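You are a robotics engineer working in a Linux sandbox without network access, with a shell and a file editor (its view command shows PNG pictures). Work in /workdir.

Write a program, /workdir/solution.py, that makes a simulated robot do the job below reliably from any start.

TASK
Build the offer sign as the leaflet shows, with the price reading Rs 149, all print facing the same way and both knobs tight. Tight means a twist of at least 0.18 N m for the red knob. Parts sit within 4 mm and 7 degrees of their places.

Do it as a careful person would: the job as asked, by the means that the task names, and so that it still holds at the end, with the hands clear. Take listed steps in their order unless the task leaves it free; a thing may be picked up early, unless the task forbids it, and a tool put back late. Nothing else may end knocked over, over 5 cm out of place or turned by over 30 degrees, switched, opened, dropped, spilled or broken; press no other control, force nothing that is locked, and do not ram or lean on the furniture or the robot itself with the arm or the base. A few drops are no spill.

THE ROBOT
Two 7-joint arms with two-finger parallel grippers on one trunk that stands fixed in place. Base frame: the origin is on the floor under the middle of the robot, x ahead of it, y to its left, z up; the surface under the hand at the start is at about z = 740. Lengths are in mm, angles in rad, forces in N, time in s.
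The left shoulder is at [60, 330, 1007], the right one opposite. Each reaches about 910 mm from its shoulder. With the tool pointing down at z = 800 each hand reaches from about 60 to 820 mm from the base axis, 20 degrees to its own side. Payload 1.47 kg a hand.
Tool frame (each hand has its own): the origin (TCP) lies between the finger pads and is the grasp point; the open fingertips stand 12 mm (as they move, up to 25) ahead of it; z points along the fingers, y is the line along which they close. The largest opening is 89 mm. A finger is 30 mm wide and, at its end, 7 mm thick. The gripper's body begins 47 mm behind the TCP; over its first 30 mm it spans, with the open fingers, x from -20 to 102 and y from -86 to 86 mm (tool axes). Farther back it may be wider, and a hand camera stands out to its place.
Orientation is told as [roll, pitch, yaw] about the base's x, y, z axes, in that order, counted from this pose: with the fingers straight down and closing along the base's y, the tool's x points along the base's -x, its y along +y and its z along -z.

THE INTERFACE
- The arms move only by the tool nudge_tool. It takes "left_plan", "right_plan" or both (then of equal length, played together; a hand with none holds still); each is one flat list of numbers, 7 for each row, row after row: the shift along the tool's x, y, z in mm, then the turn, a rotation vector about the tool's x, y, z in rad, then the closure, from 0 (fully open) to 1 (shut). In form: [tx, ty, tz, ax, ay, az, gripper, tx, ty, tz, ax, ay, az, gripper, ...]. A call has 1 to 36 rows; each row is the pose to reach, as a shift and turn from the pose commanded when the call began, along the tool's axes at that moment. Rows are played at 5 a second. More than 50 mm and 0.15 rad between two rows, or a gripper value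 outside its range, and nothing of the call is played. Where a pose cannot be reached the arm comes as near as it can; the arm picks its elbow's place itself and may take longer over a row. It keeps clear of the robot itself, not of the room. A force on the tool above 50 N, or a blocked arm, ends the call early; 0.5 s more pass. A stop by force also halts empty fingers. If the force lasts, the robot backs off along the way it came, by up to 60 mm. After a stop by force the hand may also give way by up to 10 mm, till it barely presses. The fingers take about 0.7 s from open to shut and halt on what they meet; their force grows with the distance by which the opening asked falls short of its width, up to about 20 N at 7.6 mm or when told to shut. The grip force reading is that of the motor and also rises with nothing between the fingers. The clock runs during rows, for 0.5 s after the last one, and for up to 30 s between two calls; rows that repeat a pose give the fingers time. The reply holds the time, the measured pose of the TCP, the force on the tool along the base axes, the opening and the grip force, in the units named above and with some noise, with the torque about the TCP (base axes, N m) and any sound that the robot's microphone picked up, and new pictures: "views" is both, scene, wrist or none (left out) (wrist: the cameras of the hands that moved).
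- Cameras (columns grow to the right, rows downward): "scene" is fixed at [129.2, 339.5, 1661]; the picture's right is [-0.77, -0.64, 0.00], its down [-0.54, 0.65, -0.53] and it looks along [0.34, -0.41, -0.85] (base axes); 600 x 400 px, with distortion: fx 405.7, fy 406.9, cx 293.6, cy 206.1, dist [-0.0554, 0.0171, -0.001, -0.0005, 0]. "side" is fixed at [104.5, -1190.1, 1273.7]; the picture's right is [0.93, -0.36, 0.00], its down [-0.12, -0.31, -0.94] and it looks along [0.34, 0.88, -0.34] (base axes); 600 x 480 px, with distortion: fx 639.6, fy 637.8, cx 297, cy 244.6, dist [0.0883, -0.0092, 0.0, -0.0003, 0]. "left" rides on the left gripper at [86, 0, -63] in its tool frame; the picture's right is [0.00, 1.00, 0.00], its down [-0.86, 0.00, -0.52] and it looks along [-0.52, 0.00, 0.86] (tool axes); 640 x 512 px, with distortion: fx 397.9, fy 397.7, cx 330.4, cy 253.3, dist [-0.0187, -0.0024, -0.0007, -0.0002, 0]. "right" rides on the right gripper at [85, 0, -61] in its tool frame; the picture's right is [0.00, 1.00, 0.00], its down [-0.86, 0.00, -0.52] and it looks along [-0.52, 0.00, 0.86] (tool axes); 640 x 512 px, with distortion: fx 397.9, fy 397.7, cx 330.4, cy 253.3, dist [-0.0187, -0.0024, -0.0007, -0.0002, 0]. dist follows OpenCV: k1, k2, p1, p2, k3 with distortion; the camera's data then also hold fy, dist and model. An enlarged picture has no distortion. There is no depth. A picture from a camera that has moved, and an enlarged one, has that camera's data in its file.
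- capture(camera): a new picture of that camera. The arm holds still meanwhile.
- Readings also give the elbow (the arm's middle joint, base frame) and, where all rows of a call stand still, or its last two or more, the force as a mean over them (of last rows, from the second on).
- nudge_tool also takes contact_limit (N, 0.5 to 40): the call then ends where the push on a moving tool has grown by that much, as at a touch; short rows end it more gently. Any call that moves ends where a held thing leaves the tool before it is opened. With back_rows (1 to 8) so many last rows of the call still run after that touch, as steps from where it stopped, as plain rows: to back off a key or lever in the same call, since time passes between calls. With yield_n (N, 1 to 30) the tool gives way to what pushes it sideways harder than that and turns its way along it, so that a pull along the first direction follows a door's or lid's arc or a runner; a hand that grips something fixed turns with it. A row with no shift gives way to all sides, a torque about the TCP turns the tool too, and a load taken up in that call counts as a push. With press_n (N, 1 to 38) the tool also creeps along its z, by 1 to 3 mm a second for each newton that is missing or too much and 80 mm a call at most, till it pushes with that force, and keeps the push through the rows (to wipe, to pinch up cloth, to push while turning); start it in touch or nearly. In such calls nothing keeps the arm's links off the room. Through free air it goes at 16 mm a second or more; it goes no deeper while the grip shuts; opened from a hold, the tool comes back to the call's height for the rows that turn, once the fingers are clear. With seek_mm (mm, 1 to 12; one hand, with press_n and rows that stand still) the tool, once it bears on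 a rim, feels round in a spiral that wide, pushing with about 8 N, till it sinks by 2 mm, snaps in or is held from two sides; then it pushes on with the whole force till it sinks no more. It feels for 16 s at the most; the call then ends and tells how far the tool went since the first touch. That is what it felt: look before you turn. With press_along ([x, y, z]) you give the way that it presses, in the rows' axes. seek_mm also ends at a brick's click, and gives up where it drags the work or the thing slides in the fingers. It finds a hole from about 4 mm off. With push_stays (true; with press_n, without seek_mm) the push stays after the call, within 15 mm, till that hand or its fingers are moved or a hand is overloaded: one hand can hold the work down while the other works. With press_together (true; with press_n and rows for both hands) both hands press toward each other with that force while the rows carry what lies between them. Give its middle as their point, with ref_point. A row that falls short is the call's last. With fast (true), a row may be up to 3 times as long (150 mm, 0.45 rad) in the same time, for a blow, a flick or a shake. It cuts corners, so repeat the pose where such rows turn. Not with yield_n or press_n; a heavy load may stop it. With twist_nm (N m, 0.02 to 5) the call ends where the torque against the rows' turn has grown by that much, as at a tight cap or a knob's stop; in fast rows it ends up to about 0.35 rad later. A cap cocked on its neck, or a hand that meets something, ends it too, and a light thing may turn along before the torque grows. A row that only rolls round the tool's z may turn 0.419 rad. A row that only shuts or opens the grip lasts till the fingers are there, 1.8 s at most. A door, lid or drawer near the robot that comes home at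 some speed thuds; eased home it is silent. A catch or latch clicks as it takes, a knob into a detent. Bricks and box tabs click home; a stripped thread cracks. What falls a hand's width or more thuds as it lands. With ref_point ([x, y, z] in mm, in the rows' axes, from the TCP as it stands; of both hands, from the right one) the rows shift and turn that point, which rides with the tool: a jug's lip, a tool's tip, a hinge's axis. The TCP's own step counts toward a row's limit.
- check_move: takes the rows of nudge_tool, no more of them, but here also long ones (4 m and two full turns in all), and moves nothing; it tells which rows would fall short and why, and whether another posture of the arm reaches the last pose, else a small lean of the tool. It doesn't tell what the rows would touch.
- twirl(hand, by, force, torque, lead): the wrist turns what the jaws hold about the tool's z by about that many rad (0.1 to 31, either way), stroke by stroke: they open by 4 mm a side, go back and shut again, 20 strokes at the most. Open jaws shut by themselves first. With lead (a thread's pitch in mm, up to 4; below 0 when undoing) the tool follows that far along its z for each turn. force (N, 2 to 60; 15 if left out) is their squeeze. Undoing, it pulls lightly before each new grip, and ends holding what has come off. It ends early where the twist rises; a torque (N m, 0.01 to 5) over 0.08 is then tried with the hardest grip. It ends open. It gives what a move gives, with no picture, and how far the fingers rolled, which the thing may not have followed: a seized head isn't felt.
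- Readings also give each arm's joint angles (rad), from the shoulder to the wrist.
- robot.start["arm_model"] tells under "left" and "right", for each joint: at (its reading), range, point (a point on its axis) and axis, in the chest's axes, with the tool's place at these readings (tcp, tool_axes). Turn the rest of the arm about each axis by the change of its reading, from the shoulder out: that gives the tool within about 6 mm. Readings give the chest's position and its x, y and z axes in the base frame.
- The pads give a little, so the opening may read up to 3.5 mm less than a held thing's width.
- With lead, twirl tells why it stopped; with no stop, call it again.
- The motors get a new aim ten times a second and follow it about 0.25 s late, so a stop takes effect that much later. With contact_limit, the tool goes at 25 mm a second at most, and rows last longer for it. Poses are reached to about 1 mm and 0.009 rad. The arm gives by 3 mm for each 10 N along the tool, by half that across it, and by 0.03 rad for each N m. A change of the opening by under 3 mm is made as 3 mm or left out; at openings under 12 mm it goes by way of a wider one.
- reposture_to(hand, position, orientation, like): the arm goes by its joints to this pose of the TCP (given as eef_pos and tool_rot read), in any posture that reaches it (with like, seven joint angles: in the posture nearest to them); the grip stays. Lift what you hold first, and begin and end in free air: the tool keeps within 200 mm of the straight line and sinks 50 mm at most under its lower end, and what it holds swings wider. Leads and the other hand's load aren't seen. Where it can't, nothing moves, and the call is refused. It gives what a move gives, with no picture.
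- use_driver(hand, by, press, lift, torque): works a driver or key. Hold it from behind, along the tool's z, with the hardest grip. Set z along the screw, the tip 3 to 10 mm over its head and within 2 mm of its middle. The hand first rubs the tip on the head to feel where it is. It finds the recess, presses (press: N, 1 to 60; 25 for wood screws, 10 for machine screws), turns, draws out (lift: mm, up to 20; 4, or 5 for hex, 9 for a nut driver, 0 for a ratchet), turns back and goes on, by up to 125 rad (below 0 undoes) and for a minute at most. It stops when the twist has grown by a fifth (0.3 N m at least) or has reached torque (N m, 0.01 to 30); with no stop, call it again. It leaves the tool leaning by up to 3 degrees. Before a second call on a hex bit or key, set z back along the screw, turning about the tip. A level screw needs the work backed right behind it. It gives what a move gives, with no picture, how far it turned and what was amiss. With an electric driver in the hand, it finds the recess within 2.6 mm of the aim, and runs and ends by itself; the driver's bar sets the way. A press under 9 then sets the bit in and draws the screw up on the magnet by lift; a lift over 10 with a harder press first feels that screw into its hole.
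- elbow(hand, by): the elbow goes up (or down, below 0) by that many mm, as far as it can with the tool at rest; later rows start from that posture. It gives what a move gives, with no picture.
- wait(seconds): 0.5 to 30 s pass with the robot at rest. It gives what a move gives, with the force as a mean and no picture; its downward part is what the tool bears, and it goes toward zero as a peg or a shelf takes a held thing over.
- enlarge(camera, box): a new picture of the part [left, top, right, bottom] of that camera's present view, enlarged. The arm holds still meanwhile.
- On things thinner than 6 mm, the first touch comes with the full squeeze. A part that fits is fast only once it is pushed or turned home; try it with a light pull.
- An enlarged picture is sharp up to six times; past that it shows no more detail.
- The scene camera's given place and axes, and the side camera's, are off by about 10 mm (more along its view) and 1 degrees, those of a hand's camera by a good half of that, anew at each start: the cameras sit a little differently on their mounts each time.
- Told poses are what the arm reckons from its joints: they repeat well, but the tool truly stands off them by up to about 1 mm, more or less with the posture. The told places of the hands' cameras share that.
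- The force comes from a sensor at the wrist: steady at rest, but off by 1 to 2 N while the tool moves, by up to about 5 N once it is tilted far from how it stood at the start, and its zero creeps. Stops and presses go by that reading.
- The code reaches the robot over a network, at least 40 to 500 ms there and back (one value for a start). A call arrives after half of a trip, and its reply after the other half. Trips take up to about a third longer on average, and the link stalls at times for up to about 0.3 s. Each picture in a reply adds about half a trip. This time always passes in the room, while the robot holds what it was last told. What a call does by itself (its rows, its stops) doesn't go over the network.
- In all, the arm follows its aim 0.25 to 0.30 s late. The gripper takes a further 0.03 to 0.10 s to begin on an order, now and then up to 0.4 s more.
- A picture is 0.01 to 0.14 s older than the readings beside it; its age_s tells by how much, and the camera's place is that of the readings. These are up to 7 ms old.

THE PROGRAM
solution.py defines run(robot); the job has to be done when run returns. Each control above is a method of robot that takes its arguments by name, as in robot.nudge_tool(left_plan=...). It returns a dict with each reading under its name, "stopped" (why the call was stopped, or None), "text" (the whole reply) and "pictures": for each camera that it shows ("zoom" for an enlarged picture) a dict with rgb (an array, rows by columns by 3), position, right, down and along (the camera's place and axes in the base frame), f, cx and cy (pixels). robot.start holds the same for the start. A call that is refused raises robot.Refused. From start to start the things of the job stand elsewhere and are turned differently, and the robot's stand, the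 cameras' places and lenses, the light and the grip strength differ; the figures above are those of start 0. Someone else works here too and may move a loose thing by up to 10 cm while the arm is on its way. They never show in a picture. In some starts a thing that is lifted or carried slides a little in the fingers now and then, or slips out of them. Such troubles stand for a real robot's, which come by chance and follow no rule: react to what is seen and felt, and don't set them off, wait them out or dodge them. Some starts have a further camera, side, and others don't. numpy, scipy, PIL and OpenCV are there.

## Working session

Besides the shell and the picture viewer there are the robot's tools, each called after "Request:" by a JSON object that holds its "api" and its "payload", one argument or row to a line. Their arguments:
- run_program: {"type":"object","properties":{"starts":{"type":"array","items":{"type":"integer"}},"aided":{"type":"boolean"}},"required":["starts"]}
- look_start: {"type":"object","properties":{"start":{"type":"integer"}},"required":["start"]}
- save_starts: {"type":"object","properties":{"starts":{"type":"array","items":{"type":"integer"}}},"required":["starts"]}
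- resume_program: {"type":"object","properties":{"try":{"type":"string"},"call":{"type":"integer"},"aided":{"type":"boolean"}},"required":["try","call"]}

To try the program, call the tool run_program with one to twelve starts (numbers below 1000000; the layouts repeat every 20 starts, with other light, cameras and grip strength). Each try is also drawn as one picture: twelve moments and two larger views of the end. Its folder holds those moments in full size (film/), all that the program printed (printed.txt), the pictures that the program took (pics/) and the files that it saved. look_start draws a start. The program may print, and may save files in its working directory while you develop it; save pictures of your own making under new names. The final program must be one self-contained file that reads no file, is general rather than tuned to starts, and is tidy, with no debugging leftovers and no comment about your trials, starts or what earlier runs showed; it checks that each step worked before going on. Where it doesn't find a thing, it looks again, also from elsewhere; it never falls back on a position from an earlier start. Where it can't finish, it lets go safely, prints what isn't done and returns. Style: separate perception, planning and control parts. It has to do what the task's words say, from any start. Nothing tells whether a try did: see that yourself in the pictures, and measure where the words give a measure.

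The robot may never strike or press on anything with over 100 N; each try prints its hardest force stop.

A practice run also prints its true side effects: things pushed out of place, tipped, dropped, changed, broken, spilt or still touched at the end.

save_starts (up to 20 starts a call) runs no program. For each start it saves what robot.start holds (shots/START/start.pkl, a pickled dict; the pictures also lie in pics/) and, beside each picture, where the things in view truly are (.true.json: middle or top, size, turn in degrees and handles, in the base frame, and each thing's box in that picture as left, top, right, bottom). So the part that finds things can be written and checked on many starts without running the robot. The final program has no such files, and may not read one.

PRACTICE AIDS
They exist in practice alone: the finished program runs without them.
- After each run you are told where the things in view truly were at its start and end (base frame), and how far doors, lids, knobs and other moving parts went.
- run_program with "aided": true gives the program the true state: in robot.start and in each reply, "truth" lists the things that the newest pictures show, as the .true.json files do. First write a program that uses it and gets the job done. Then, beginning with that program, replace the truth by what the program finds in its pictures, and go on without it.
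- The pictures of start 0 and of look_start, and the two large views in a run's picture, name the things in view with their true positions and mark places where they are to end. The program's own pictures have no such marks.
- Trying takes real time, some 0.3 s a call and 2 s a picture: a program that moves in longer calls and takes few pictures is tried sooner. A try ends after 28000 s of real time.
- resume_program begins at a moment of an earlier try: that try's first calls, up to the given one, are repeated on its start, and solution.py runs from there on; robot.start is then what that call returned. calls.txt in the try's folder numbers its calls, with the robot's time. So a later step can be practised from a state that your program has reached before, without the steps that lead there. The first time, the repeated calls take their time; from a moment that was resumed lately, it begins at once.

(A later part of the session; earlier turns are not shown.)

```bash
cd /workdir; cat src/f_control.py; cat src/d_find.py
```

```text
from e_plan import *

# =============================================================================
# Control: one arm
# =============================================================================


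class Setback(Exception):
    """A step didn't go as planned."""


class Arm:
    """One arm with its gripper and camera, and the part that it holds."""

    def __init__(self, robot, hand, readings):
        self.robot, self.hand, self.readings = robot, hand, readings
        self.side = 1 if hand == "left" else -1
        shoulder = np.array(readings["arm_model"][hand]["point"][0]) @ np.array(readings["chest axes"])
        self.reach = Reach(readings["chest position"] + shoulder)
        self.camera = Camera(readings["pictures"][hand], self.tool)
        self.aim, self.closure = self.tool, 0.0
        self.load = self.grip = self.width = self.release = None

    def reading(self, name):
        return np.array(self.readings[f"{self.hand}_{name}"])

    @property
    def tool(self):
        rotation = Rotation.from_euler("xyz", self.reading("tool_rot")).as_matrix()
        return pose(self.reading("eef_pos"), rotation @ TOOL_DOWN)

    @property
    def opening(self):
        return float(np.clip(self.reading("gripper_width"), 0, OPEN))

    @property
    def empty(self):
        return self.opening < 0.3

    @property
    def firm(self):
        """Whether the fingers still hold the part by the faces on which they closed."""
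        return abs(self.opening - self.width) < 3

    @property
    def pads(self):
        """A frame between the pads, with y along their closing and z as nearly downward as can be."""
        tool = self.tool @ pose((0, 0, fingertip(self.opening) - 12))
        return pose(tool[:3, 3], np.c_[np.cross(tool[:3, 1], approach(tool)), tool[:3, 1], approach(tool)])

    @property
    def twist(self):
        return 180 + self.side * np.degrees(self.reading("joint angles")[6])

    @property
    def cargo(self):
        return self.load and (self.load.shape, self.grip)

    @property
    def grasp(self):
        return Grasp(inverse(self.grip), inverse(self.grip), self.opening, self.release)

    def call(self, control, **arguments):
        try:
            reply = getattr(self.robot, control)(**arguments)
        except self.robot.Refused as refusal:
            raise Setback(f"{control} was refused: {refusal}") from refusal
        self.readings.update(reply)
        return reply

    def play(self, poses, closures=None, **options):
        """Plays poses as rows, and returns why the arm stopped early, or None."""
        closures = closures or [self.closure] * len(poses)
        for first in range(0, len(poses), 18):
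            batch = list(zip(poses, closures))[first:first + 18]
            rows = [np.r_[difference(inverse(self.aim) @ T, np.eye(4)), closure] for T, closure in batch]
            reply = self.call("nudge_tool", **{f"{self.hand}_plan": np.ravel(rows).tolist()}, **options)
            self.aim, self.closure = batch[-1]
            short = "out of reach" in reply["text"] and np.any(np.greater(gap(self.tool, self.aim), (3, 1.5)))
            stopped = reply["stopped"] or ("out of reach" if short else None)
            if stopped:
                self.aim = self.tool
            if self.load:
                self.load.pose = self.tool @ self.grip
            if stopped:
                return stopped
        return None

    def line(self, goal, step=ROW_SHIFT, **options):
        return self.play([*between(self.aim, goal, step), goal], **options)

    def glide(self, poses):
        """Plays poses through free air, and learns how the arm comes to rest off its aim."""
        stopped = self.play(poses)
        if stopped:
            raise Setback(f"the {self.hand} arm stopped: {stopped}")
        self.aim = stepped(self.aim, 0.4 * difference(self.tool, self.aim))

    def shift_to(self, goal, step=ROW_SHIFT):
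        self.glide([*between(self.aim, goal, step), goal])

    def travel(self, goal, obstacles, opening=None):
        """Goes to a pose by a clear route; empty fingers take the opening on the way."""
        if self.load or opening is None:
            opening = self.opening
        poses = route(self.reach, self.aim, self.twist, goal, max(opening, self.opening), obstacles, self.cargo)
        if poses is None:
            raise Setback(f"there is no clear way for the {self.hand} hand")
        if not self.load:
            self.closure = 1 - opening / OPEN
        self.glide(poses or [goal])

    def set_fingers(self, opening):
        self.play([self.aim], [1 - opening / OPEN])

    def hold(self, part, grip, release):
        self.load, self.grip, self.width, self.release = part, grip, self.opening, release

    def let_go(self, opening=None):
        self.load = None
        self.set_fingers(opening or self.release)

    def wrench(self):
        """The mean force and torque on the resting tool."""
        self.call("wait", seconds=0.5)
        return np.r_[self.reading("wrist_force"), self.reading("wrist_torque")]

    def look(self):
        self.call("wait", seconds=0.5)
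        picture = self.call("capture", camera=self.hand)["pictures"][self.hand]
        return View(picture, self.camera, self.tool, self.opening, self.load)

    def raise_elbow(self):
        self.call("elbow", hand=self.hand, by=150)
        self.aim = self.tool

    @property
    def plain_joints(self):
        """Roughly, the joint angles of the plain elbow-up posture at the present pose."""
        bearing = np.radians(heading(self.reach.wrist(self.tool)))
        return self.reading("joint angles") * (0, 0, 0, 1, 0, 0, 1) + (-self.side * bearing, 0, 0, 0, 0, 1.4, 0)

    @property
    def contortion(self):
        return np.abs(self.reading("joint angles") - self.plain_joints)[[0, 2, 4]].max()

    def unwind(self):
        try:
            self.call("reposture_to", hand=self.hand, position=self.reading("eef_pos").tolist(),
                      orientation=self.reading("tool_rot").tolist(), like=self.plain_joints.tolist())
        except Setback:
            self.raise_elbow()
        self.aim = self.tool
from c_vision import *

# =============================================================================
# Perception: the foot, and the cameras' places on the hands
# =============================================================================


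def level(T, height=TABLE):
    """The upright pose at T's place and heading."""
    return pose((*T[:2, 3], height), turn(EZ, heading(T[:3, 0])))


def foot_sightings(view, others=()):
    """Fits of the foot to one picture, wherever it shows a yellow label on a dark plate."""
    dark, found = tone_slice([view], "dark", TABLE + PLATE_TOP), []
    for place, yaw in rectangles(tone_slice([view], "yellow", TABLE + PLATE_TOP), 131, 19, 0.25, 4):
        for angle in (yaw, yaw + 180):
            T = pose((*place, TABLE), turn(EZ, angle)) @ pose((0, -LABEL_Y, 0))
            plate = apply(T, np.mgrid[-100:101:20, -15:41:14, 0:1].reshape(3, -1).T)
            if map_values(dark, plate).mean() > 0.45:
                body = Body("foot", T)
                result = fit(body, [view], spread(body.centred, (6, 6, 12), (1, 1, 3)), others)
                if result.support > 0.6 and abs(result.pose[2, 3] - TABLE) < 25 and lean(result.pose) < 4:
                    found.append((view, result))
    return found


def agreeing(sightings):
    """The best-supported group of sightings that put the foot in one place."""
    groups = [[other for other in sightings if np.all(np.less(gap(other[1].pose, one.pose), (32, 6)))]
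              for _, one in sightings]
    return max(groups, key=lambda group: sum(result.support ** 4 for _, result in group), default=[])


def jaw_sighting(views):
    """A fit of the open fingers, which stay sharp in the mean of one camera's pictures."""
    view = copy.copy(views[0])
    view.image, view.screens = np.mean([other.image for other in views], axis=0), []
    return view, fit(Body("jaws", view.tool), [view], spread(view.tool, 5, 0.5), rounds=(1.0, 0.6, 0.25))


def calibrate(camera, sightings, views):
    """Works out how a camera really sits on its hand, from sightings of the foot and of its own fingers.

    Returns the foot's pose, or None if the views disagree.
    """
    def record(view, result):
        frame = spread(result.pose, 1, np.degrees(1))
        doubt = np.linalg.inv(frame.T @ result.information @ frame + np.diag([1e-3] * 3 + [100] * 3))
        doubt += np.diag([0.3] * 3 + [0.001] * 3) ** 2
        return view, inverse(view.pose) @ result.pose, np.linalg.cholesky(np.linalg.inv(doubt)).T

    def miss(x, anchor, view, seen, weight):
        return weight @ difference(inverse(anchor) @ view.told @ stepped(np.eye(4), x[:6]) @ seen, np.eye(4))

    def misfit(x):
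        return np.concatenate([*(miss(x, stepped(guess, x[6:]), *entry) for entry in records),
                               *(miss(x, entry[0].tool, *entry) for entry in jaws),
                               x / ([10] * 3 + [0.02] * 3 + [50, 50, 1, 0.002, 0.002, 0.2])])

    records = [record(*sighting) for sighting in sightings]
    jaws = [record(view, result) for view, result in [jaw_sighting(views)] if result.shares[0] > 0.85]
    while len(records) >= 3:
        guess = level(records[-1][0].told @ records[-1][1])
        x = least_squares(misfit, np.zeros(12), loss="soft_l1", f_scale=2, x_scale=([1] * 3 + [0.003] * 3) * 2).x
        misses = np.linalg.norm(misfit(x).reshape(-1, 6), axis=1)[:len(records)]
        if misses.max() < 6:
            camera.error = stepped(np.eye(4), x[:6])
            return level(stepped(guess, x[6:]))
        del records[misses.argmax()]
    return None


# =============================================================================
# Perception: finding loose parts
# =============================================================================

LONG_PARTS = "price rail", "top rail", "poster"
ROLLS = [turn(EX, angle) for angle in (0, 40, -40, 90, -90, 180)]
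UPENDED = pose((0, 0, 76), turn(EY, 180))
FLAT = [turn(EZ, way) @ turn(EX, 90 - rise) for way in (90, -90) for rise in (0, 30)]
# For each kind: the tone, height, length and width of what shows from above, and the attitudes that show so.
OUTLINES = {
    "price rail": [("red", 16, 226, 26, ROLLS)],
    "top rail": [("black", 16, 226, 26, ROLLS + [turn(EX, 116), turn(EX, -116)])],
    "knob": [("red", 16, 25, 25, [np.eye(3), turn(EX, 180)]),
             ("red", 22, 26, 14, [turn(EX, 90), turn(EX, -90)])],
    "block": [("white", 65, 38, 20, [np.eye(3), turn(EX, 180)]),
              ("white", 20, 58, 38, FLAT),
              ("white", 37, 58, 20, [turn(EY, angle) for angle in (90, -90, 45, -45)])],
    "post": [("white", 58, 20, 20, [turn(EZ, yaw) for yaw in (0, 30, 60)]),
             ("white", 14, 140, 12, [turn(EY, 93), turn(EY, -93)])],
    "poster": [("yellow", 45, 150, 14, [np.eye(3), turn(EZ, 180)])],
}


def resting(shape, rotation, place, floor):
    """The pose in which a shape with this attitude has its middle over the place and rests on the floor."""
    middle = rotation @ shape.middle
    return pose((*(place[:2] - middle[:2]), floor - (shape.corners @ rotation[2]).min()), rotation)


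def best_views(body, views, others, count):
    """The views that show most of a body, and largest."""
    points, merits = apply(body.pose, body.shape.core), []
    for view in views:
        inside = view.project(points)[1] & (body.kind != "poster" or faces(view, body.pose))
        share = (inside & ~view.hides(points, others, body)).mean() if inside.any() else 0
        merits.append((share > 0.3) * share ** 2 / np.linalg.norm(body.middle - view.pose[:3, 3]))
    return [views[k] for k in np.argsort(merits)[::-1][:count] if merits[k] > 0]


def rests(body, others, table):
    """Whether a body is neither sunk into what is under it nor afloat over that; on its head it needs a flat floor."""
    spots = apply(body.pose, body.shape.skin)
    on_tray = map_values(table.raised, spots) > 0
    tops = [other.top - TABLE for other in others if map_values(footprint(other), spots).any()]
    highest = min(max([24 * on_tray.any(), *tops]), 9 if body.pose[2, 2] < -0.9 else np.inf)
    return 6 * on_tray.all() - 4 < body.bottom - TABLE < highest + 6


def best_guess(guesses, views, others, table):
    """Fits each guess roughly and the better ones closely, and returns the best that rests on something."""
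    def merit(pair):
        return pair[0].evidence + 4 * pair[0].pose[2, 2]

    kind = guesses[0].kind
    views = max((best_views(guess, views, others, 4) for guess in guesses[:2]), key=len)
    if len(views) < 2:
        return None
    turns = np.array((12, 4, 4) if "rail" in kind else (3, 1, 5) if kind == "poster" else (10, 10, 10))
    for shifts, share, rounds, keep in ((5, 1, (1.0,), 3), (2, 0.4, (1.0, 0.35), 1)):
        fits = [(fit(guess, views, spread(guess.centred, shifts, share * turns), others, rounds), guess.shape)
                for guess in guesses]
        guesses = [Body(kind, result.pose, shape, views, result.support)
                   for result, shape in sorted(fits, key=merit, reverse=True)]
        guesses = [guess for guess in guesses if guess.support > 0.3 and rests(guess, others, table)][:keep]
        if guesses and kind == "block":
            poses = [guesses[0].pose, guesses[0].pose @ UPENDED]
            guesses += [Body(kind, max(poses, key=lambda T: T[2, 2]), SHAPES[text]) for text in ("1", "Rs")]
            guesses += [Body(kind, poses[1], guesses[0].shape)] * (keep > 1)
    if guesses and kind in LONG_PARTS:
        shunt(guesses[0], views, others)
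    return guesses[0] if guesses else None


def overlaps(body, other):
    """Whether a body's core reaches into another. The poster is so thin that what leans on it may seem to cut it."""
    depth = -distance(apply(inverse(other.pose) @ body.pose, body.shape.core), other.shape.boxes)
    return depth > (4 if "poster" in (body.kind, other.kind) and body.kind != other.kind else 0)


def detect(kind, views, others, table, floor):
    """All parts of a kind that the views show on a floor apart from the other bodies, the surest first."""
    found = []
    for tone, height, length, width, attitudes in OUTLINES[kind]:
        known, plane = [*others, *sure(found)], tone_slice(views, tone, floor + height) * table.open
        for other in known:
            if other.bottom < floor + height < other.top + 12 and other.kind != "foot":
                plane *= 1 - cv2.dilate(footprint(other), disc(3))
        for place, yaw in rectangles(plane, length, width, 0.25, 10):
            guesses = [Body(kind, resting(SHAPES[kind], turn(EZ, yaw) @ attitude, place, floor + lift))
                       for attitude in attitudes
                       for lift in ((2, 14) if "rail" in kind and attitude[2, 2] == 1 else (5,))]
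            found += filter(None, [best_guess(guesses, views, known, table)])
    kept = []
    for body in sorted(found, key=lambda body: -body.support):
        if not any(overlaps(body, other) or overlaps(other, body) for other in [*others, *kept]):
            kept.append(body)
    return kept


def sure(bodies):
    return [body for body in bodies if body.support > 0.7]


# =============================================================================
# Perception: print
# =============================================================================

HALF_TURN = pose(rotation=turn(EZ, 180))


def face_picture(body, view, others, xs, y, zs):
    """A body's front as a view shows it, or None if it is hidden, far off or seen too obliquely."""
    x, z = np.meshgrid(xs, zs)
    points = apply(body.pose, np.stack([x, np.full(x.shape, y), z], axis=-1))
    eye = apply(inverse(body.pose), view.pose[:3, 3]) - (0, y, zs.mean())
    pixels, inside = view.project(points)
    if (-eye[1] / (eye @ eye) < 1 / 1000 or not inside.all()
            or view.hides(points[2:-2:3, 2:-2:3].reshape(-1, 3), others, body).mean() > 0.22):
        return None
    return sample(view.image, pixels)


def glyph(text):
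    """A block's face at one pixel to the mm."""
    half = BLOCK_WIDTHS[text] // 2 - 2
    canvas = np.ones((53 * 4, (2 * half + 1) * 4), np.float32)
    for stroke in STROKES[text]:
        cv2.polylines(canvas, [(np.array(stroke) + (half, -12)) * 4 + 2], False, 0, 14 if text == "Rs" else 21)
    return cv2.GaussianBlur(cv2.resize(canvas, None, fx=0.25, fy=0.25, interpolation=cv2.INTER_AREA), (0, 0), 1.2)


def likeness(face, text):
    matches = cv2.matchTemplate(face, glyph(text), cv2.TM_CCOEFF_NORMED)
    return matches[:, matches.shape[1] // 2 - 4:][:, :9].max()


def read_block(body, views, others):
    """What a block's front says: a text, "" if it is blank, or None if no view tells.

    A block whose print proves to stand on its head is turned over in the mind.
    """
    scores = []
    for view in views:
        face = face_picture(body, view, others, np.arange(-24.0, 25), -10, np.arange(9.0, 68))
        if face is not None:
            grey = np.ascontiguousarray(face[..., 1])
            ink = 1 - np.percentile(grey[15:50, 12:37], 6) / np.median(grey[15:50, 12:37].max(axis=0))
            scores.append([[(ink > 0.2) * likeness(picture, text) for picture in (grey, cv2.flip(grey, -1))]
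                           for text in STROKES])
    if not scores:
        return None
    both_ways = np.array(max(scores, key=np.max))
    best = both_ways.max(axis=1)
    second, first = np.argsort(best)[-2:]
    if best[first] > 0.68 and best[first] > best[second] + 0.04:
        if both_ways[first, 1] > both_ways[first, 0] + 0.06:
            body.pose = body.pose @ UPENDED
        return list(STROKES)[first]
    return "" if best[first] < 0.45 else None


def read_rail(body, views, others):
    """The rail's name if stars show on its front, "" if that is plain, or None if no view tells."""
    strengths = []
    for view in views:
        face = face_picture(body, view, others, np.arange(-75.0, 76), -13, np.arange(3.0, 13))
        if face is not None and np.median(tone_map(face, view.camera.table_colour, "red")) > 0.5:
            line = gaussian_filter1d(chroma(face)[0][2:-2].mean(axis=0), 2)
            strengths.append(np.median(line[STARS + 75] - (line[STARS + 63] + line[STARS + 87]) / 2))
    return None if not strengths else "price rail" if max(strengths) > 0.08 else ""


# =============================================================================
# Perception: the table and what else stands on it
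# =============================================================================


def disc(radius):
    return cv2.getStructuringElement(cv2.MORPH_ELLIPSE, (2 * int(radius / CELL) + 1,) * 2)


def footprint(body):
    """The map cells under a body."""
    mask = np.zeros(GRID.shape[:2], np.uint8)
    cells = (apply(body.pose, body.shape.corners)[:, :2] - GRID[0, 0]) / CELL + 0.5
    return cv2.fillConvexPoly(mask, cv2.convexHull(cells[:, ::-1].astype(np.int32)), 1)


def patches(mask, least):
    """The outlines of a mask's patches that cover at least so many square mm."""
    outlines = cv2.findContours(mask.astype(np.uint8), cv2.RETR_EXTERNAL, cv2.CHAIN_APPROX_SIMPLE)[0]
    return [outline for outline in outlines if cv2.contourArea(outline) * CELL ** 2 > least]


class Table:
    """Maps of the table: where it is bare, where parts may lie, its trays, and the clutter on it."""

    def __init__(self, views, foot):
        plain, wood = tone_slice(views, "table", TABLE), tone_slice(views, "wood", TABLE + 10)
        cores = patches(cv2.morphologyEx(np.uint8(plain > 0.25), cv2.MORPH_OPEN, disc(12)), 1e4)
        top = cv2.fillConvexPoly(np.zeros(plain.shape, np.uint8), cv2.convexHull(np.vstack(cores)), 1)
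        self.bare = top & (cv2.dilate(footprint(foot), disc(8)) | (plain > 0.04))
        self.trays = []
        for outline in patches(cv2.morphologyEx(np.uint8(wood > 0.16), cv2.MORPH_OPEN, disc(3)) & top, 1.5e4):
            (column, row), (length, width), angle = cv2.minAreaRect(outline)
            place = pose((*(GRID[0, 0] + CELL * np.array([row, column])), TABLE), turn(EZ, 90 - angle))
            self.trays.append(Body("tray", place, tray_shape(CELL * length, CELL * width)))
        self.raised = sum(map(footprint, self.trays), np.zeros_like(top))
        seen = sum(layer(view, view.clear(), TABLE) for view in views) > 0.5
        clutter = np.maximum.accumulate(top, axis=0) & seen & (self.bare + self.raised == 0)
        clutter = cv2.morphologyEx(cv2.morphologyEx(clutter, cv2.MORPH_CLOSE, disc(6)), cv2.MORPH_OPEN, disc(30))
        self.open = top & (cv2.dilate(clutter, disc(25)) == 0)
        clouds = []
        for height in np.arange(TABLE + 20, TABLE + 340, 20):
            clutter &= cv2.morphologyEx(np.uint8(tone_slice(views, "table", height) < 0.04), cv2.MORPH_CLOSE, disc(20))
            clouds.append(np.pad(GRID[::5, ::5][clutter[::5, ::5] > 0], ((0, 0), (0, 1)), constant_values=height))
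        self.clutter = np.vstack(clouds)

    def tray_under(self, part):
        trays = (tray for tray in self.trays if map_values(cv2.dilate(footprint(tray), disc(15)), part.middle))
        return next(trays, None) if part.bottom > TABLE + 2.5 else None


# =============================================================================
# Perception: what is known of the scene
# =============================================================================

# How many parts of each kind there are, and how well pictures must bear one out.
KIT = {"price rail": (1, 0.6), "top rail": (1, 0.6), "poster": (1, 0.6), "block": (6, 0.42), "post": (2, 0.55),
       "knob": (2, 0.55)}
# A part that has fallen may also lie on the foot, across other parts, or on top of the sign.
FLOORS = TABLE + np.array([0, 12, 26, 138, 164])


def family(kind):
    return "block" if kind in BLOCK_WIDTHS else kind


class Scene:
    """The table, the foot with the parts that are fitted to it, and the loose parts."""

    def __init__(self):
        self.table = self.foot = None
        self.fitted, self.loose = [], []
        self.counted = False

    def bodies(self, *apart_from):
        return [body for body in (self.foot, *self.fitted, *self.loose) if body and body not in apart_from]

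    def obstacles(self, *apart_from):
        """Points of all that a hand has to keep off. Until the parts are found, a post may stand anywhere."""
        clouds = [] if self.counted else [lattice((200, -650, TABLE + 165), (900, 650, TABLE + 165), 25)]
        if self.table:
            bodies = [body for body in self.table.trays + self.bodies() if body not in apart_from]
            clouds += [self.table.clutter] + [apply(body.pose, body.shape.skin) for body in bodies]
        return np.vstack(clouds)

    def room(self, *apart_from):
        """A map of the distance to the nearest thing or edge on the table."""
        taken = sum(map(footprint, self.bodies(*apart_from)), self.table.raised)
        return CELL * cv2.distanceTransform(self.table.bare & (taken == 0), cv2.DIST_L2, 5)

    def move_sign(self, foot):
        for body in self.fitted:
            body.pose = foot @ inverse(self.foot.pose) @ body.pose
        self.foot.pose = foot

    def move_tray(self, tray, shift):
        for body in [*(part for part in self.loose if self.table.tray_under(part) is tray), tray]:
            body.pose, body.views = shifted(body.pose, shift), []
        self.table.raised |= footprint(tray)

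    def follow_sign(self, views, wider=4):
        """Updates the foot's pose from new views, and tells whether they show it."""
        result = follow(self.foot, views, self.bodies(), self.foot.centred, (2, 2, 0.3), (0.1, 0.1, 1), wider)
        if result.support > 0.5:
            self.move_sign(level(result.pose))
        return result.support > 0.5

    def follow_part(self, part, views):
        """Updates a loose part's pose from views of which the last is new, and tells whether that shows it.

        If the older views disagree, the part is taken to have slid a little on what it lies on.
        """
        if part.kind in LONG_PARTS and len(views) > 1:
            shunt(part, views, self.bodies())
        result = follow(part, views, self.bodies(), part.centred, 1.5, (2, 1, 1) if "rail" in part.kind else 2, 3)
        if result.shares[-1] < 0.7:
            slid = follow(part, views[-1:], self.bodies(), pose(part.middle), (2, 2, 0.5), (0.5, 0.5, 2), 3)
            if slid.shares[0] > max(0.6, result.shares[-1] + 0.15):
                result, views = slid, views[-1:]
        seen = result.shares[-1] > 0.45 and colour_match(part, result.pose, views[-1:], self.bodies()) > 0.45
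        if seen:
            part.pose, part.views, part.support = result.pose, views, result.support
        return seen

    def is_gone(self, part, views, least=2):
        """Whether at least so many views would show a part well, and don't."""
        others = self.bodies()
        clear = best_views(part, views, others, 3)
        return len(clear) >= least and fit(part, clear, spread(part.centred, 1.5, 1.5), others, (1.0,)).support < 0.36

    def is_lacking(self, part, views):
        """Whether a fitted part has left its place. A block stands in the shade, but hides its red pocket."""
        if family(part.kind) != "block":
            return self.is_gone(part, views, 1)
        pocket = apply(part.pose, lattice((-12, -6, 11.5), (12, 6, 11.5), 3))
        reds = np.concatenate([view.tones_at("red", pocket, self.bodies(), part) for view in views])
        return reds.sum() > 0.6 * len(reds) + 5

    def take_stock(self, views):
        """Forgets the loose parts that the views show to be gone, and looks in them for the missing ones."""
        self.loose = [part for part in self.loose if not self.is_gone(part, views)]
        for floor, (kind, (count, least)) in itertools.product(FLOORS if self.counted else [TABLE], KIT.items()):
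            missing = count - sum(family(body.kind) == kind for body in self.bodies())
            if missing > 0:
                for part in detect(kind, views, self.bodies(), self.table, floor)[:missing]:
                    if part.support > (least if floor == TABLE else 0.6):
                        part.read = kind not in ("block", "price rail")
                        self.loose.append(part)
        self.counted = True

    def study(self, part, views):
        """Tells from the views which side of a block or the price rail is its front, and what a block says.

        A part of which only the back shows is turned round in the mind, and stays unread.
        """
        others = self.bodies(part)
        if part.kind == "block":
            better = best_guess([part], views, others, self.table)
            if better:
                part.pose, part.shape, part.views = better.pose, better.shape, better.views
        sides = [Body(part.kind, part.pose @ way, part.shape) for way in (np.eye(4), HALF_TURN)]
        prints = [(read_block if part.kind == "block" else read_rail)(side, views, others) for side in sides]
        if prints[1] and not prints[0] or prints == ["", None]:
            sides, prints = sides[::-1], prints[::-1]
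        part.pose = sides[0].pose
        if prints[0] and not prints[1]:
            part.kind, part.shape, part.read = prints[0], SHAPES[prints[0]], True
            part.pose = fit(part, part.views, spread(part.centred, 1.5, 1.5), others, (1.0,)).pose
        return prints
```

```bash
cd /workdir; cat src/e_plan.py
```

```text
from d_find import *

# =============================================================================
# Planning: reach, clearance and routes
# =============================================================================

OPEN = 88.7
ROW_SHIFT, ROW_TURN = 48, 0.145


def tool_axes(yaw, pitch=0):
    return turn(EZ, yaw) @ turn(EY, pitch) @ TOOL_DOWN


def attitude(T):
    """A tool's lean from straight down as a rotation vector, and its yaw."""
    axis = np.cross(-EZ, T[:3, 2])
    swing = unit(axis) * np.arctan2(np.linalg.norm(axis), -T[2, 2])
    return swing, heading(-Rotation.from_rotvec(-swing).apply(T[:3, 0]))


def points_down(T):
    """Whether a tool leans little enough to work on the table."""
    return lean(T) > 180 - 53


def between(start, end, shift=ROW_SHIFT, angle=ROW_TURN):
    """Rows from one pose straight to another."""
    step = difference(end, start)
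    count = int(np.ceil(max(np.linalg.norm(step[:3]) / shift, np.linalg.norm(step[3:]) / angle, 1)))
    return [stepped(start, step * k / count) for k in range(1, count + 1)]


class Reach:
    """What one arm can reach, reckoned from where its wrist has to be."""

    def __init__(self, shoulder):
        self.shoulder = shoulder

    def wrist(self, T):
        return T[:3, 3] - 246.7 * T[:3, 2] - self.shoulder

    def bend(self, T):
        """Where the forearm ends, from the shoulder."""
        wrist, along = self.wrist(T), T[:3, 2]
        return wrist - 76 * unit(wrist - along * (wrist @ along))

    def stretch(self, T):
        return np.linalg.norm(self.bend(T))

    def room(self, T, obstacles):
        """The room round the forearm's thick end, which hangs low when the tool leans outward; 40 mm at most."""
        bend = self.bend(T)
        spots = self.shoulder + [bend, bend - 100 * unit(bend * (1, 1, 0)) + 30 * EZ]
        tall = obstacles[obstacles[:, 2] > spots[0, 2] - 140]
        return np.linalg.norm(tall[:, None] - spots, axis=2).min(initial=140) - 100

    def twist(self, T):
        """The tool's yaw against the arm, from 0 to 360 degrees; the last joint's stop lies at both ends."""
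        return (attitude(T)[1] - heading(self.wrist(T))) % 360

    def strain(self, T):
        """0 for an easy pose, 1 or more for one out of reach."""
        return max(0, (self.stretch(T) - 560) / 80, (abs(self.twist(T) - 180) - 110) / 45,
                   (240 - np.linalg.norm(self.wrist(T)[:2])) / 90)

    def drawn_in(self, T):
        inward = unit(-self.wrist(T) * (1, 1, 0))
        while self.stretch(T) > 630 and self.wrist(T) @ inward < 0:
            T = shifted(T, 5 * inward)
        return T


def clearance(T, opening, obstacles, load=None, floor=TABLE):
    """The room round a hand and its load, which is a shape and its pose in the tool frame; 40 mm at most."""
    least = 40
    for frame, boxes in [(T, hand_boxes(opening))] + ([(T @ load[1], load[0].boxes)] if load else []):
        corners = apply(frame, box_corners(boxes).reshape(-1, 3))
        near = obstacles[((obstacles > corners.min(axis=0) - 40) & (obstacles < corners.max(axis=0) + 40)).all(axis=1)]
        least = min(least, distance(apply(inverse(frame), near), boxes), corners[:, 2].min() - floor)
    return least


def route(reach, start, twist, goal, opening, obstacles, load):
    """Rows through free air to a goal, over or round what is in the way, or None.

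    The way may be as narrow as its ends are, and has to widen with the distance from them.
    """
    (swing, yaw), (last_swing, last_yaw) = attitude(start), attitude(goal)
    sweep = reach.twist(goal) - twist - wrap(reach.twist(start) - twist)
    sweep += wrap(last_yaw - yaw - sweep)
    angle = np.radians(abs(sweep)) + np.linalg.norm(last_swing - swing)

    def at(position, share):
        lean_now = Rotation.from_rotvec(swing + share * (last_swing - swing)).as_matrix()
        return pose(position, lean_now @ tool_axes(yaw + share * sweep))

    def rows(stops, fineness):
        for (a, done), (b, share) in zip(stops, stops[1:]):
            count = int(np.ceil(fineness * max(np.linalg.norm(b - a) / ROW_SHIFT, (share - done) * angle / ROW_TURN)))
            yield from (at(a + (b - a) * k / count, done + (share - done) * k / count) for k in range(1, count + 1))
            if count and share in (0, 1):
                yield at(b, share)

    def room(T):
        return min(clearance(T, opening, obstacles, load, TABLE + 35), reach.room(T, obstacles))

    ends = [(T[:3, 3], room(T)) for T in (start, goal)]

    def passable(T, widening):
        needed = min(20, *(least - 2 + widening * np.linalg.norm(T[:3, 3] - place) for place, least in ends))
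        return reach.stretch(T) < 644 and room(T) > needed

    first, last = start[:3, 3], goal[:3, 3]
    ways = [[(first, 0), (last, 1)]]
    for height in np.arange(max(first[2], last[2]), 1200, 35):
        for bend in (0, -130, 130):
            places = (first, 0), ((first + last) / 2 + bend * EX, 0.5), (last, 1)
            high = [(reach.drawn_in(at((*place[:2], height), share))[:3, 3], share) for place, share in places]
            ways.append([(first, 0), *high, (last, 1)])
    return next((list(rows(way, 1)) for widening, way in itertools.product((0.15, 0.02), ways)
                 if all(passable(T, widening) for T in rows(way, 2))), None)


def looking_at(target, yaw, elevation, distance_to):
    """The tool pose from which a hand's camera has the target in the middle of its picture."""
    axes = tool_axes(yaw, elevation - 58.9)
    return pose(target - axes @ ((86, 0, -62) + distance_to * np.array([-0.517, 0, 0.856])), axes)


def viewpoint(reach, target, yaw, elevation, distance_to, obstacles, load=None, leeway=75):
    """A pose to look from that is as near the wish as reach and room allow, or None."""
    options = []
    for aside, tilt, further in itertools.product(range(-leeway, leeway + 1, 15), (0, -10, 10, -20), (0, 50, 110)):
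        wish = looking_at(target, yaw + aside, elevation + tilt, distance_to + further)
        T = reach.drawn_in(wish)
        off, strain = gap(T, wish)[0] / distance_to, reach.strain(T)
        if strain < 0.9 and off < 0.3 and elevation + tilt > 30:
            options.append((abs(aside) / 30 + abs(tilt) / 12 + further / 70 + 6 * off + strain ** 2, T))
    options.sort(key=lambda option: option[0])
    return next((T for _, T in options if clearance(T, OPEN, obstacles, load, TABLE + 30) > 25), None)


# =============================================================================
# Planning: grasps
# =============================================================================

STANDOFF = 55
SLACK = 8
STROKE = 36
PAD = lattice((-13.5, 0, -22.5), (13.5, 0, -1.5), 3)


@dataclass
class Handling:
    """How a kind of part is held, and how it goes in."""
    width: float        # between the fingers
    opening: float      # to come and go with
    spots: list         # where the middle of the pads may be, as (x, z)
    floor: float        # the fingers stay above this z
    pitches: tuple
    entry: float        # how far above its seat it meets its hole
    clear: float        # how far above its seat it is clear of everything
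    capture: float      # how far off it still finds its hole; it may differ for x, y and z
    home: float = 4.5   # from how far above its seat it may be let go
    skew: float = 0.0   # how far it is turned once seated: a tab that lies flush on a wall can be jolted out


BLOCK = Handling(20, 44, [(0, 53), (9, 53), (-9, 53)], 25, (0, 15, 30, 45), 10, 78, 1.3, skew=2.5)
HANDLING = {
    "post": Handling(12, 40, [(0, 112), (0, 88)], 62, (0, 20, 45), 22, 70, 2.0, home=9),
    "price rail": Handling(26, 46, [(25, 15), (-25, 15), (0, 15), (45, 15), (-45, 15)], 3, (0, 15, 30), 80.4, 114, 1.6),
    "top rail": Handling(10, 30, [(0, 24), (30, 24), (-30, 24), (0, 28.5)], 12, (0, 15, 30), 21, 34, 1.8, home=11),
    "knob": Handling(26.7, 45, [(0, 19)], 3, (0, 22), 4.8, 18, 1.25),
    "poster": Handling(1.2, 24, [(0, 60), (-30, 60), (30, 60)], 35, (0, 15, 30), 16, 45, (3.3, 1.5, 0)),
    **dict.fromkeys(["block", *BLOCK_WIDTHS], BLOCK),
}


@dataclass(eq=False)
class Grasp:
    """The tool in a part's frame as the fingers come, and once they have squared the part up."""
    tool: np.ndarray
    held: np.ndarray
    width: float
    opening: float
    cost: float = 0.0


def approach(T):
    """The most downward way in which open fingers can pass a part."""
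    return unit(T[2, 1] * T[:3, 1] - EZ)


def grasp_pose(part, grasp):
    """Where the tool takes a part. The poster is stood upright in its slot, or it would bind there."""
    if part.kind == "poster" and lean(part.pose) < 10:
        upright = pose(rotation=turn(EX, -np.degrees(np.arcsin(part.pose[2, 1]))))
        return part.centred @ upright @ pose(-part.shape.middle) @ grasp.tool
    return part.pose @ grasp.tool


def standoff(T, by=STANDOFF):
    return shifted(T, -by * approach(T))


def grasp_at(part, spot, axes, width, opening, cost, floor=-np.inf, skew=np.eye(3)):
    """A grasp with the pads on a spot, drawn back until the fingers clear the ground; None if too little is held."""
    lost = 13 * width * Rotation.from_matrix(skew).magnitude()
    held, skew = pose(spot + (12 - fingertip(width)) * axes[:, 2], axes), pose(spot - skew @ spot, skew)
    corners = box_corners(finger_boxes(opening)).reshape(-1, 3) + (0, 0, fingertip(width) - fingertip(opening))
    for _ in range(30):
        if (apply(held, corners)[:, 2].min() > floor - 0.1
                and distance(apply(inverse(held), part.shape.skin), finger_boxes(opening)[-1:]) > 4
                and apply(part.pose @ skew @ held, corners)[:, 2].min() > part.bottom + 2.4):
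            break
        held = shifted(held, -axes[:, 2])
    pads, boxes = apply(held, PAD + (0, 0, fingertip(width)))[:, None], part.shape.boxes
    covered = ((pads > boxes[:, 0]) & (pads < boxes[:, 1]) | (np.abs(axes[:, 1]) > 0.99)).all(axis=2)
    extents, touched = (box_corners(boxes) - held[:3, 3]) @ axes[:, 1], covered.any(axis=0)
    reaches = [(side * extents).max(axis=1) for side in (1, -1)]
    faces_met = [reach > reach[touched].max(initial=-np.inf) - 5.5 for reach in reaches]
    area = 9 * min(covered[:, met].any(axis=1).sum() for met in faces_met) - lost
    if area < 60:
        return None
    low, high = extents[touched].min(), extents[touched].max()
    held, less = shifted(held, (low + high) / 2 * axes[:, 1]), max(width - (high - low), 0)
    return Grasp(skew @ held, held, width - less, opening - less, cost + 300 / area)


def fitting_grasps(part):
    """The grasps with which a part can be put into the sign."""
    way = HANDLING[part.kind]
    yaws = np.arange(0, 360, 360 / max(2, part.shape.symmetry))
    pitches = sorted({sign * pitch for pitch in way.pitches for sign in (1, -1)})
    for (rank, (x, z)), yaw, pitch in itertools.product(enumerate(way.spots), yaws, pitches):
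        axes, cost = tool_axes(yaw, pitch), 0.3 * rank + abs(pitch) / 10
        if points_down(part.pose[:3, :3] @ axes):
            yield grasp_at(part, np.array([x, 0, z]), axes, way.width, way.opening, cost, way.floor)


def passing_grasps(part):
    """Grasps by which a part can be lifted however it lies: square on two faces, or eased off that a little."""
    rotation, corners = part.pose[:3, :3], part.shape.corners
    across = [turn(EZ, 36 * k) @ EY for k in range(5)] if part.kind == "knob" else np.eye(3)
    for axis, sign, pitch in itertools.product(across, (1, -1), (0, 22, -22, 45, -45)):
        closing, extent = sign * rotation @ axis, corners @ axis
        slope, width = np.degrees(np.arcsin(np.clip(closing[2], -1, 1))), np.ptp(extent)
        frame = rotation.T @ turn(EZ, heading(closing) - 90)
        axes = frame @ turn(EX, slope) @ turn(EY, pitch) @ TOOL_DOWN
        spots = [part.shape.middle + axis * ((extent.max() + extent.min()) / 2 - part.shape.middle @ axis)]
        eases = 0, np.clip(slope, -20, 20)
        if "rail" in part.kind:
            top = ((corners - spots[0]) @ axes[:, 2]).min()
            spots = [spots[0] + depth * axes[:, 2] + offset * EX
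                     for depth in ((0,) if pitch else (0, top - 1.5, top - 5)) for offset in (0, 35, -35)]
            eases = 0, 20, -20
        for spot, ease in itertools.product(spots, eases):
            if width < 56 and abs(slope - ease) < 46:
                cost = abs(pitch) / 20 + abs(spot[0]) / 30 + abs(ease) / 20
                yield grasp_at(part, spot, axes, width, width + 18, cost, skew=turn(frame[:, 0], -ease))


def pose_cost(reach, T, opening, obstacles, rise, floor=TABLE):
    """How awkward a pose and the one above it are; infinite if they can't be taken."""
    strain = max(reach.strain(T), reach.strain(standoff(T, rise)))
    room = min(clearance(T, opening, obstacles, None, floor), reach.room(T, obstacles)) if strain < 1 else 0
    way_in = min(clearance(standoff(T, by), opening, obstacles) for by in (30, STANDOFF)) if room >= 1 else 0
    if way_in < 1:
        return np.inf
    return 3 * strain ** 4 + 4 * ramp(-room, -8, -1) + 3 * ramp(-way_in, -6, -1)


def pinch_cost(T, width, obstacles):
    """How near the closing fingers come to a part's neighbours; infinite if they would take one along."""
    room = distance(apply(inverse(T), obstacles[np.linalg.norm(obstacles - T[:3, 3], axis=1) < 80]),
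                    finger_boxes(max(width - 4, 0))[[0, 4]])
    return np.inf if room < 0.5 else 3 * ramp(-room, -4, 0)


def pick_options(reach, part, grasps, obstacles):
    """The grasps that a hand can take, with their costs, the best first."""
    options = [(grasp.cost + pose_cost(reach, T, grasp.opening, obstacles, STANDOFF)
                + pinch_cost(T, grasp.width, obstacles), grasp)
               for grasp in grasps if grasp for T in [grasp_pose(part, grasp)]]
    return sorted((option for option in options if option[0] < np.inf), key=lambda option: option[0])


def plan_seating(reach, part, grasp, goal, obstacles):
    """The cost and the turn about the seat's axis of the best way to seat a part that is held so."""
    if not points_down(grasp.held):
        return np.inf, 0
    return min((pose_cost(reach, goal @ pose(rotation=turn(EZ, yaw)) @ grasp.held, grasp.opening, obstacles,
                          HANDLING[part.kind].clear), yaw) for yaw in np.arange(0, 360, 360 / part.shape.symmetry))


def plan_fitting(reach, part, grasps, goal, obstacles):
    """The cost and grasp of the best way to pick a part up and seat it; infinite and None if there is none."""
    best = np.inf, None
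    for cost, grasp in pick_options(reach, part, grasps, obstacles):
        if cost > best[0]:
            break
        best = min(best, (cost + plan_seating(reach, part, grasp, goal, obstacles)[0], grasp), key=lambda plan: plan[0])
    return best


def righted(part, grasp):
    """The most upright attitude in which a hand can set a part down, and the height from which it has to let go."""
    rotation, tool = part.pose[:3, :3], grasp.held[:3, :3]
    options = [Rotation.align_vectors([EZ], [rotation[:, 2]])[0].as_matrix() @ rotation, rotation]
    if "rail" in part.kind:
        options += [turn(EX, roll) for roll in range(-170, 180, 10)]
    else:
        options += [turn(rotation @ tool[:, 1], angle) @ rotation for angle in (90, -90)]
    options = [option for option in options if points_down(option @ tool)]
    best = max(options, key=lambda option: option[2, 2], default=rotation)
    if best[2, 2] < min(0.95, rotation[2, 2] + 0.3):
        best = rotation
    fingers = apply(grasp.held, box_corners(finger_boxes(grasp.width + SLACK)).reshape(-1, 3))
    return best, max(0.5, 2.5 + (part.shape.corners @ best[2]).min() - (fingers @ best[2]).min())


def settled(part, T):
    """How a part comes to lie that is let go in this pose: a rail that is turned far enough falls upright."""
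    return level(T) if "rail" in part.kind and lean(T) < 50 else T


def set_down_poses(reach, part, grasp, room, obstacles):
    """Poses on the bare table at which a held part can be let go; near, roomy and easy places come first."""
    rotation, drop = righted(part, grasp)
    places, rooms = GRID[::14, ::14].reshape(-1, 2), room[::14, ::14].ravel()
    away, out = (np.linalg.norm(places - point[:2], axis=1) for point in (part.middle, reach.shoulder))
    order = np.argsort(away + np.maximum(out, 550) + 4 * np.maximum(out, 640) - 3 * np.minimum(rooms, 70))
    for margin, limit in ((40, 1.5), (22, 3.5), (8, 7)):
        for place, yaw in itertools.product(places[order][rooms[order] > margin][:200], range(0, 360, 20)):
            T = resting(part.shape, turn(EZ, yaw) @ rotation, place, TABLE + drop)
            if (map_values(room, apply(T, part.shape.core)).min() > margin
                    and pose_cost(reach, T @ grasp.held, grasp.width + SLACK, obstacles, STANDOFF, TABLE - 8) < limit):
                yield T


def plan_set_down(reach, part, grasp, goal, room, obstacles):
    """Where to let go of a part so that it can next be fitted, or else be turned more upright; None without room."""
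    poses = itertools.islice(set_down_poses(reach, part, grasp, room, obstacles), 150)
    stands = [(T, Body(part.kind, settled(part, T), part.shape)) for T in poses]
    if not stands:
        return None
    T, first = stands[0]
    fitting = list(fitting_grasps(first))
    righting = [way for way in passing_grasps(first) if way and righted(first, way)[0][2, 2] > first.pose[2, 2] + 0.3]
    ready = (T for T, stand in stands if plan_fitting(reach, stand, fitting, goal, obstacles)[0] < 7)
    turnable = (T for T, stand in stands
                if any(cost < 6 for cost, _ in pick_options(reach, stand, righting, obstacles)))
    return next(itertools.chain(ready, turnable), T)


def plan_strokes(reach, knob, rail, obstacles):
    """The cost of the best way to turn a knob, and a function that gives the tool's pose at each angle of a stroke.

    The fingers stand a little outside the knob's middle, so as to pass the ridge, and may lean to reach further.
    """
    outward = np.sign((knob.middle - rail.middle) @ rail.pose[:3, 0]) * rail.pose[:3, 0]
    axis = pose((*knob.pose[:2, 3], TABLE), turn(EZ, heading(outward)))

    def strokes(yaw, pitch):
        tips = pose((8, 0, max(165.5, 160 + 16 * np.sin(np.radians(pitch)))), turn(EY, -pitch) @ tool_axes(yaw))
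        return lambda angle: axis @ pose(rotation=turn(EZ, angle)) @ tips @ pose((0, 0, -fingertip(27)))

    def awkwardness(yaw, pitch):
        tools = [strokes(yaw, pitch)(angle) for angle in (-STROKE, 0, STROKE)]
        strain = max(reach.strain(T) for T in [*tools, raised(tools[1], 30)])
        return (3 * strain ** 4 + pitch / 10 - sum(min(clearance(T, 34, obstacles), 6) for T in tools)
                + 100 * (strain > 1 or np.ptp([reach.twist(T) for T in tools]) > 180))

    cost, *way = min((awkwardness(*way), *way) for way in itertools.product((0, 180), (0, 14, 27)))
    return cost, strokes(*way)


# =============================================================================
# Planning: drawing things near
# =============================================================================

AXLE = 60


def sockets(foot):
    return apply(foot, [(-SPAN, 0, 0), (SPAN, 0, 0)])


def workable(foot, reaches, clutter, limit):
    """Whether both hands reach both sockets, with room to work."""
    far = max(np.linalg.norm((place - reach.shoulder)[:2]) for place in sockets(foot) for reach in reaches)
    return far < limit and all(clearance(foot @ pose((x, 0, height), tool_axes(yaw)), 45, clutter) > 10
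                               for x, height in ((-60, 140), (60, 140), (-108, 190), (108, 190)) for yaw in (0, 180))


def trailed(foot, end, first, run, second):
    """The foot's poses when it is led by one socket: it swings about a point near its other end like a trailer."""
    axle = pose((-end * AXLE, 0, 0))
    poses = [foot @ axle]
    for step in (pose(rotation=turn(EZ, first)), pose((run, 0, 0)), pose(rotation=turn(EZ, second))):
        poses += between(poses[-1], poses[-1] @ step, 10, 0.06)
    return [T @ inverse(axle) for T in poses]


def drag_options(foot, end, room, reaches):
    """Swing, run and swing that keep the foot on the bare table, with costs that favour an easy reach."""
    swings, runs = np.arange(-96, 97, 6), np.arange(-220, 221, 10)
    first, run, second = np.meshgrid(swings, runs, swings, indexing="ij")
    way = np.exp(1j * np.radians(heading(foot[:3, 0]) + first))
    axle = complex(*apply(foot, (-end * AXLE, 0, 0))[:2]) + run * way
    way = way * np.exp(1j * np.radians(second))
    rim = lattice((-125, -50), (125, 50), 25)
    rim = rim[(np.abs(rim) == (125, 50)).any(axis=1)] @ (1, 1j) + end * AXLE
    spots = axle[..., None] + way[..., None] * rim
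    margin = map_values(room, np.stack([spots.real, spots.imag], axis=-1)).min(axis=-1)
    i, j = len(swings) // 2, len(runs) // 2
    free = margin >= min(8, margin[i, j, i])

    def unbroken(passable, middle, axis):
        halves = np.split(passable, [middle], axis)
        before = np.flip(np.logical_and.accumulate(np.flip(halves[0], axis), axis), axis)
        return np.concatenate([before, np.logical_and.accumulate(halves[1], axis)], axis)

    free = unbroken(free[:, j:j + 1, i:i + 1], i, 0) & unbroken(free[:, :, i:i + 1], j, 1) & unbroken(free, i, 2)
    far = np.max([np.abs(axle + way * (end * AXLE + x) - complex(*reach.shoulder[:2]))
                  for x in (-SPAN, SPAN) for reach in reaches], axis=0)
    effort = 1.5 * (np.abs(first) + np.abs(second)) + 0.5 * np.abs(run)
    cost = 6 * np.maximum(far, 660) + effort - 6 * np.minimum(margin, 25)
    return [(value, end, *moves) for value, *moves in zip(cost[free], first[free], run[free], second[free])]


def plan_drag(foot, reaches, room, obstacles, clutter):
    """The hand, its grasp on a socket and the foot's poses that bring the foot within easy reach, or None."""
    options = sorted(option for end in (1, -1) for option in drag_options(foot, end, room, reaches.values()))
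    for _, end, *moves in options[:3000]:
        poses = trailed(foot, end, *moves)
        if not workable(poses[-1], reaches.values(), clutter, np.inf):
            continue
        for yaw, (hand, reach) in itertools.product((0, 180, 90, 270), reaches.items()):
            tool = pose((end * SPAN, 0, PLATE_TOP + 4 + fingertip(22.8)), tool_axes(yaw))
            grasp = Grasp(tool, tool, 22.8, 45)
            tools = [T @ grasp.tool for T in [*poses[::3], poses[-1]]]
            if (np.ptp([reach.twist(T) for T in tools]) < 200
                    and all(pose_cost(reach, T, grasp.opening, obstacles, STANDOFF) < 2.5 for T in tools)):
                return hand, grasp, poses
    return None


def plan_pull(reach, tray, obstacles):
    """Where a hand can pinch the near rim of a tray, and the shift that draws the tray a little nearer; or None."""
    toward = apply(inverse(tray.pose), reach.shoulder)
    outward = max((EX, EY, -EX, -EY), key=lambda way: way @ toward)
    rim = ((tray.shape.corners @ outward).max() - 2) * outward + (8.5 + fingertip(4)) * EZ
    shift = 30 * tray.pose[:3, :3] @ outward
    for aside, yaw in itertools.product((0, 40, -40, 80, -80), (90, -90)):
        tool = tray.pose @ pose(rim + aside * np.cross(EZ, outward), tool_axes(heading(outward) + yaw))
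        if all(pose_cost(reach, T, 36, obstacles, STANDOFF) < 3 for T in (tool, shifted(tool, shift))):
            return tool, shift
    return None
```

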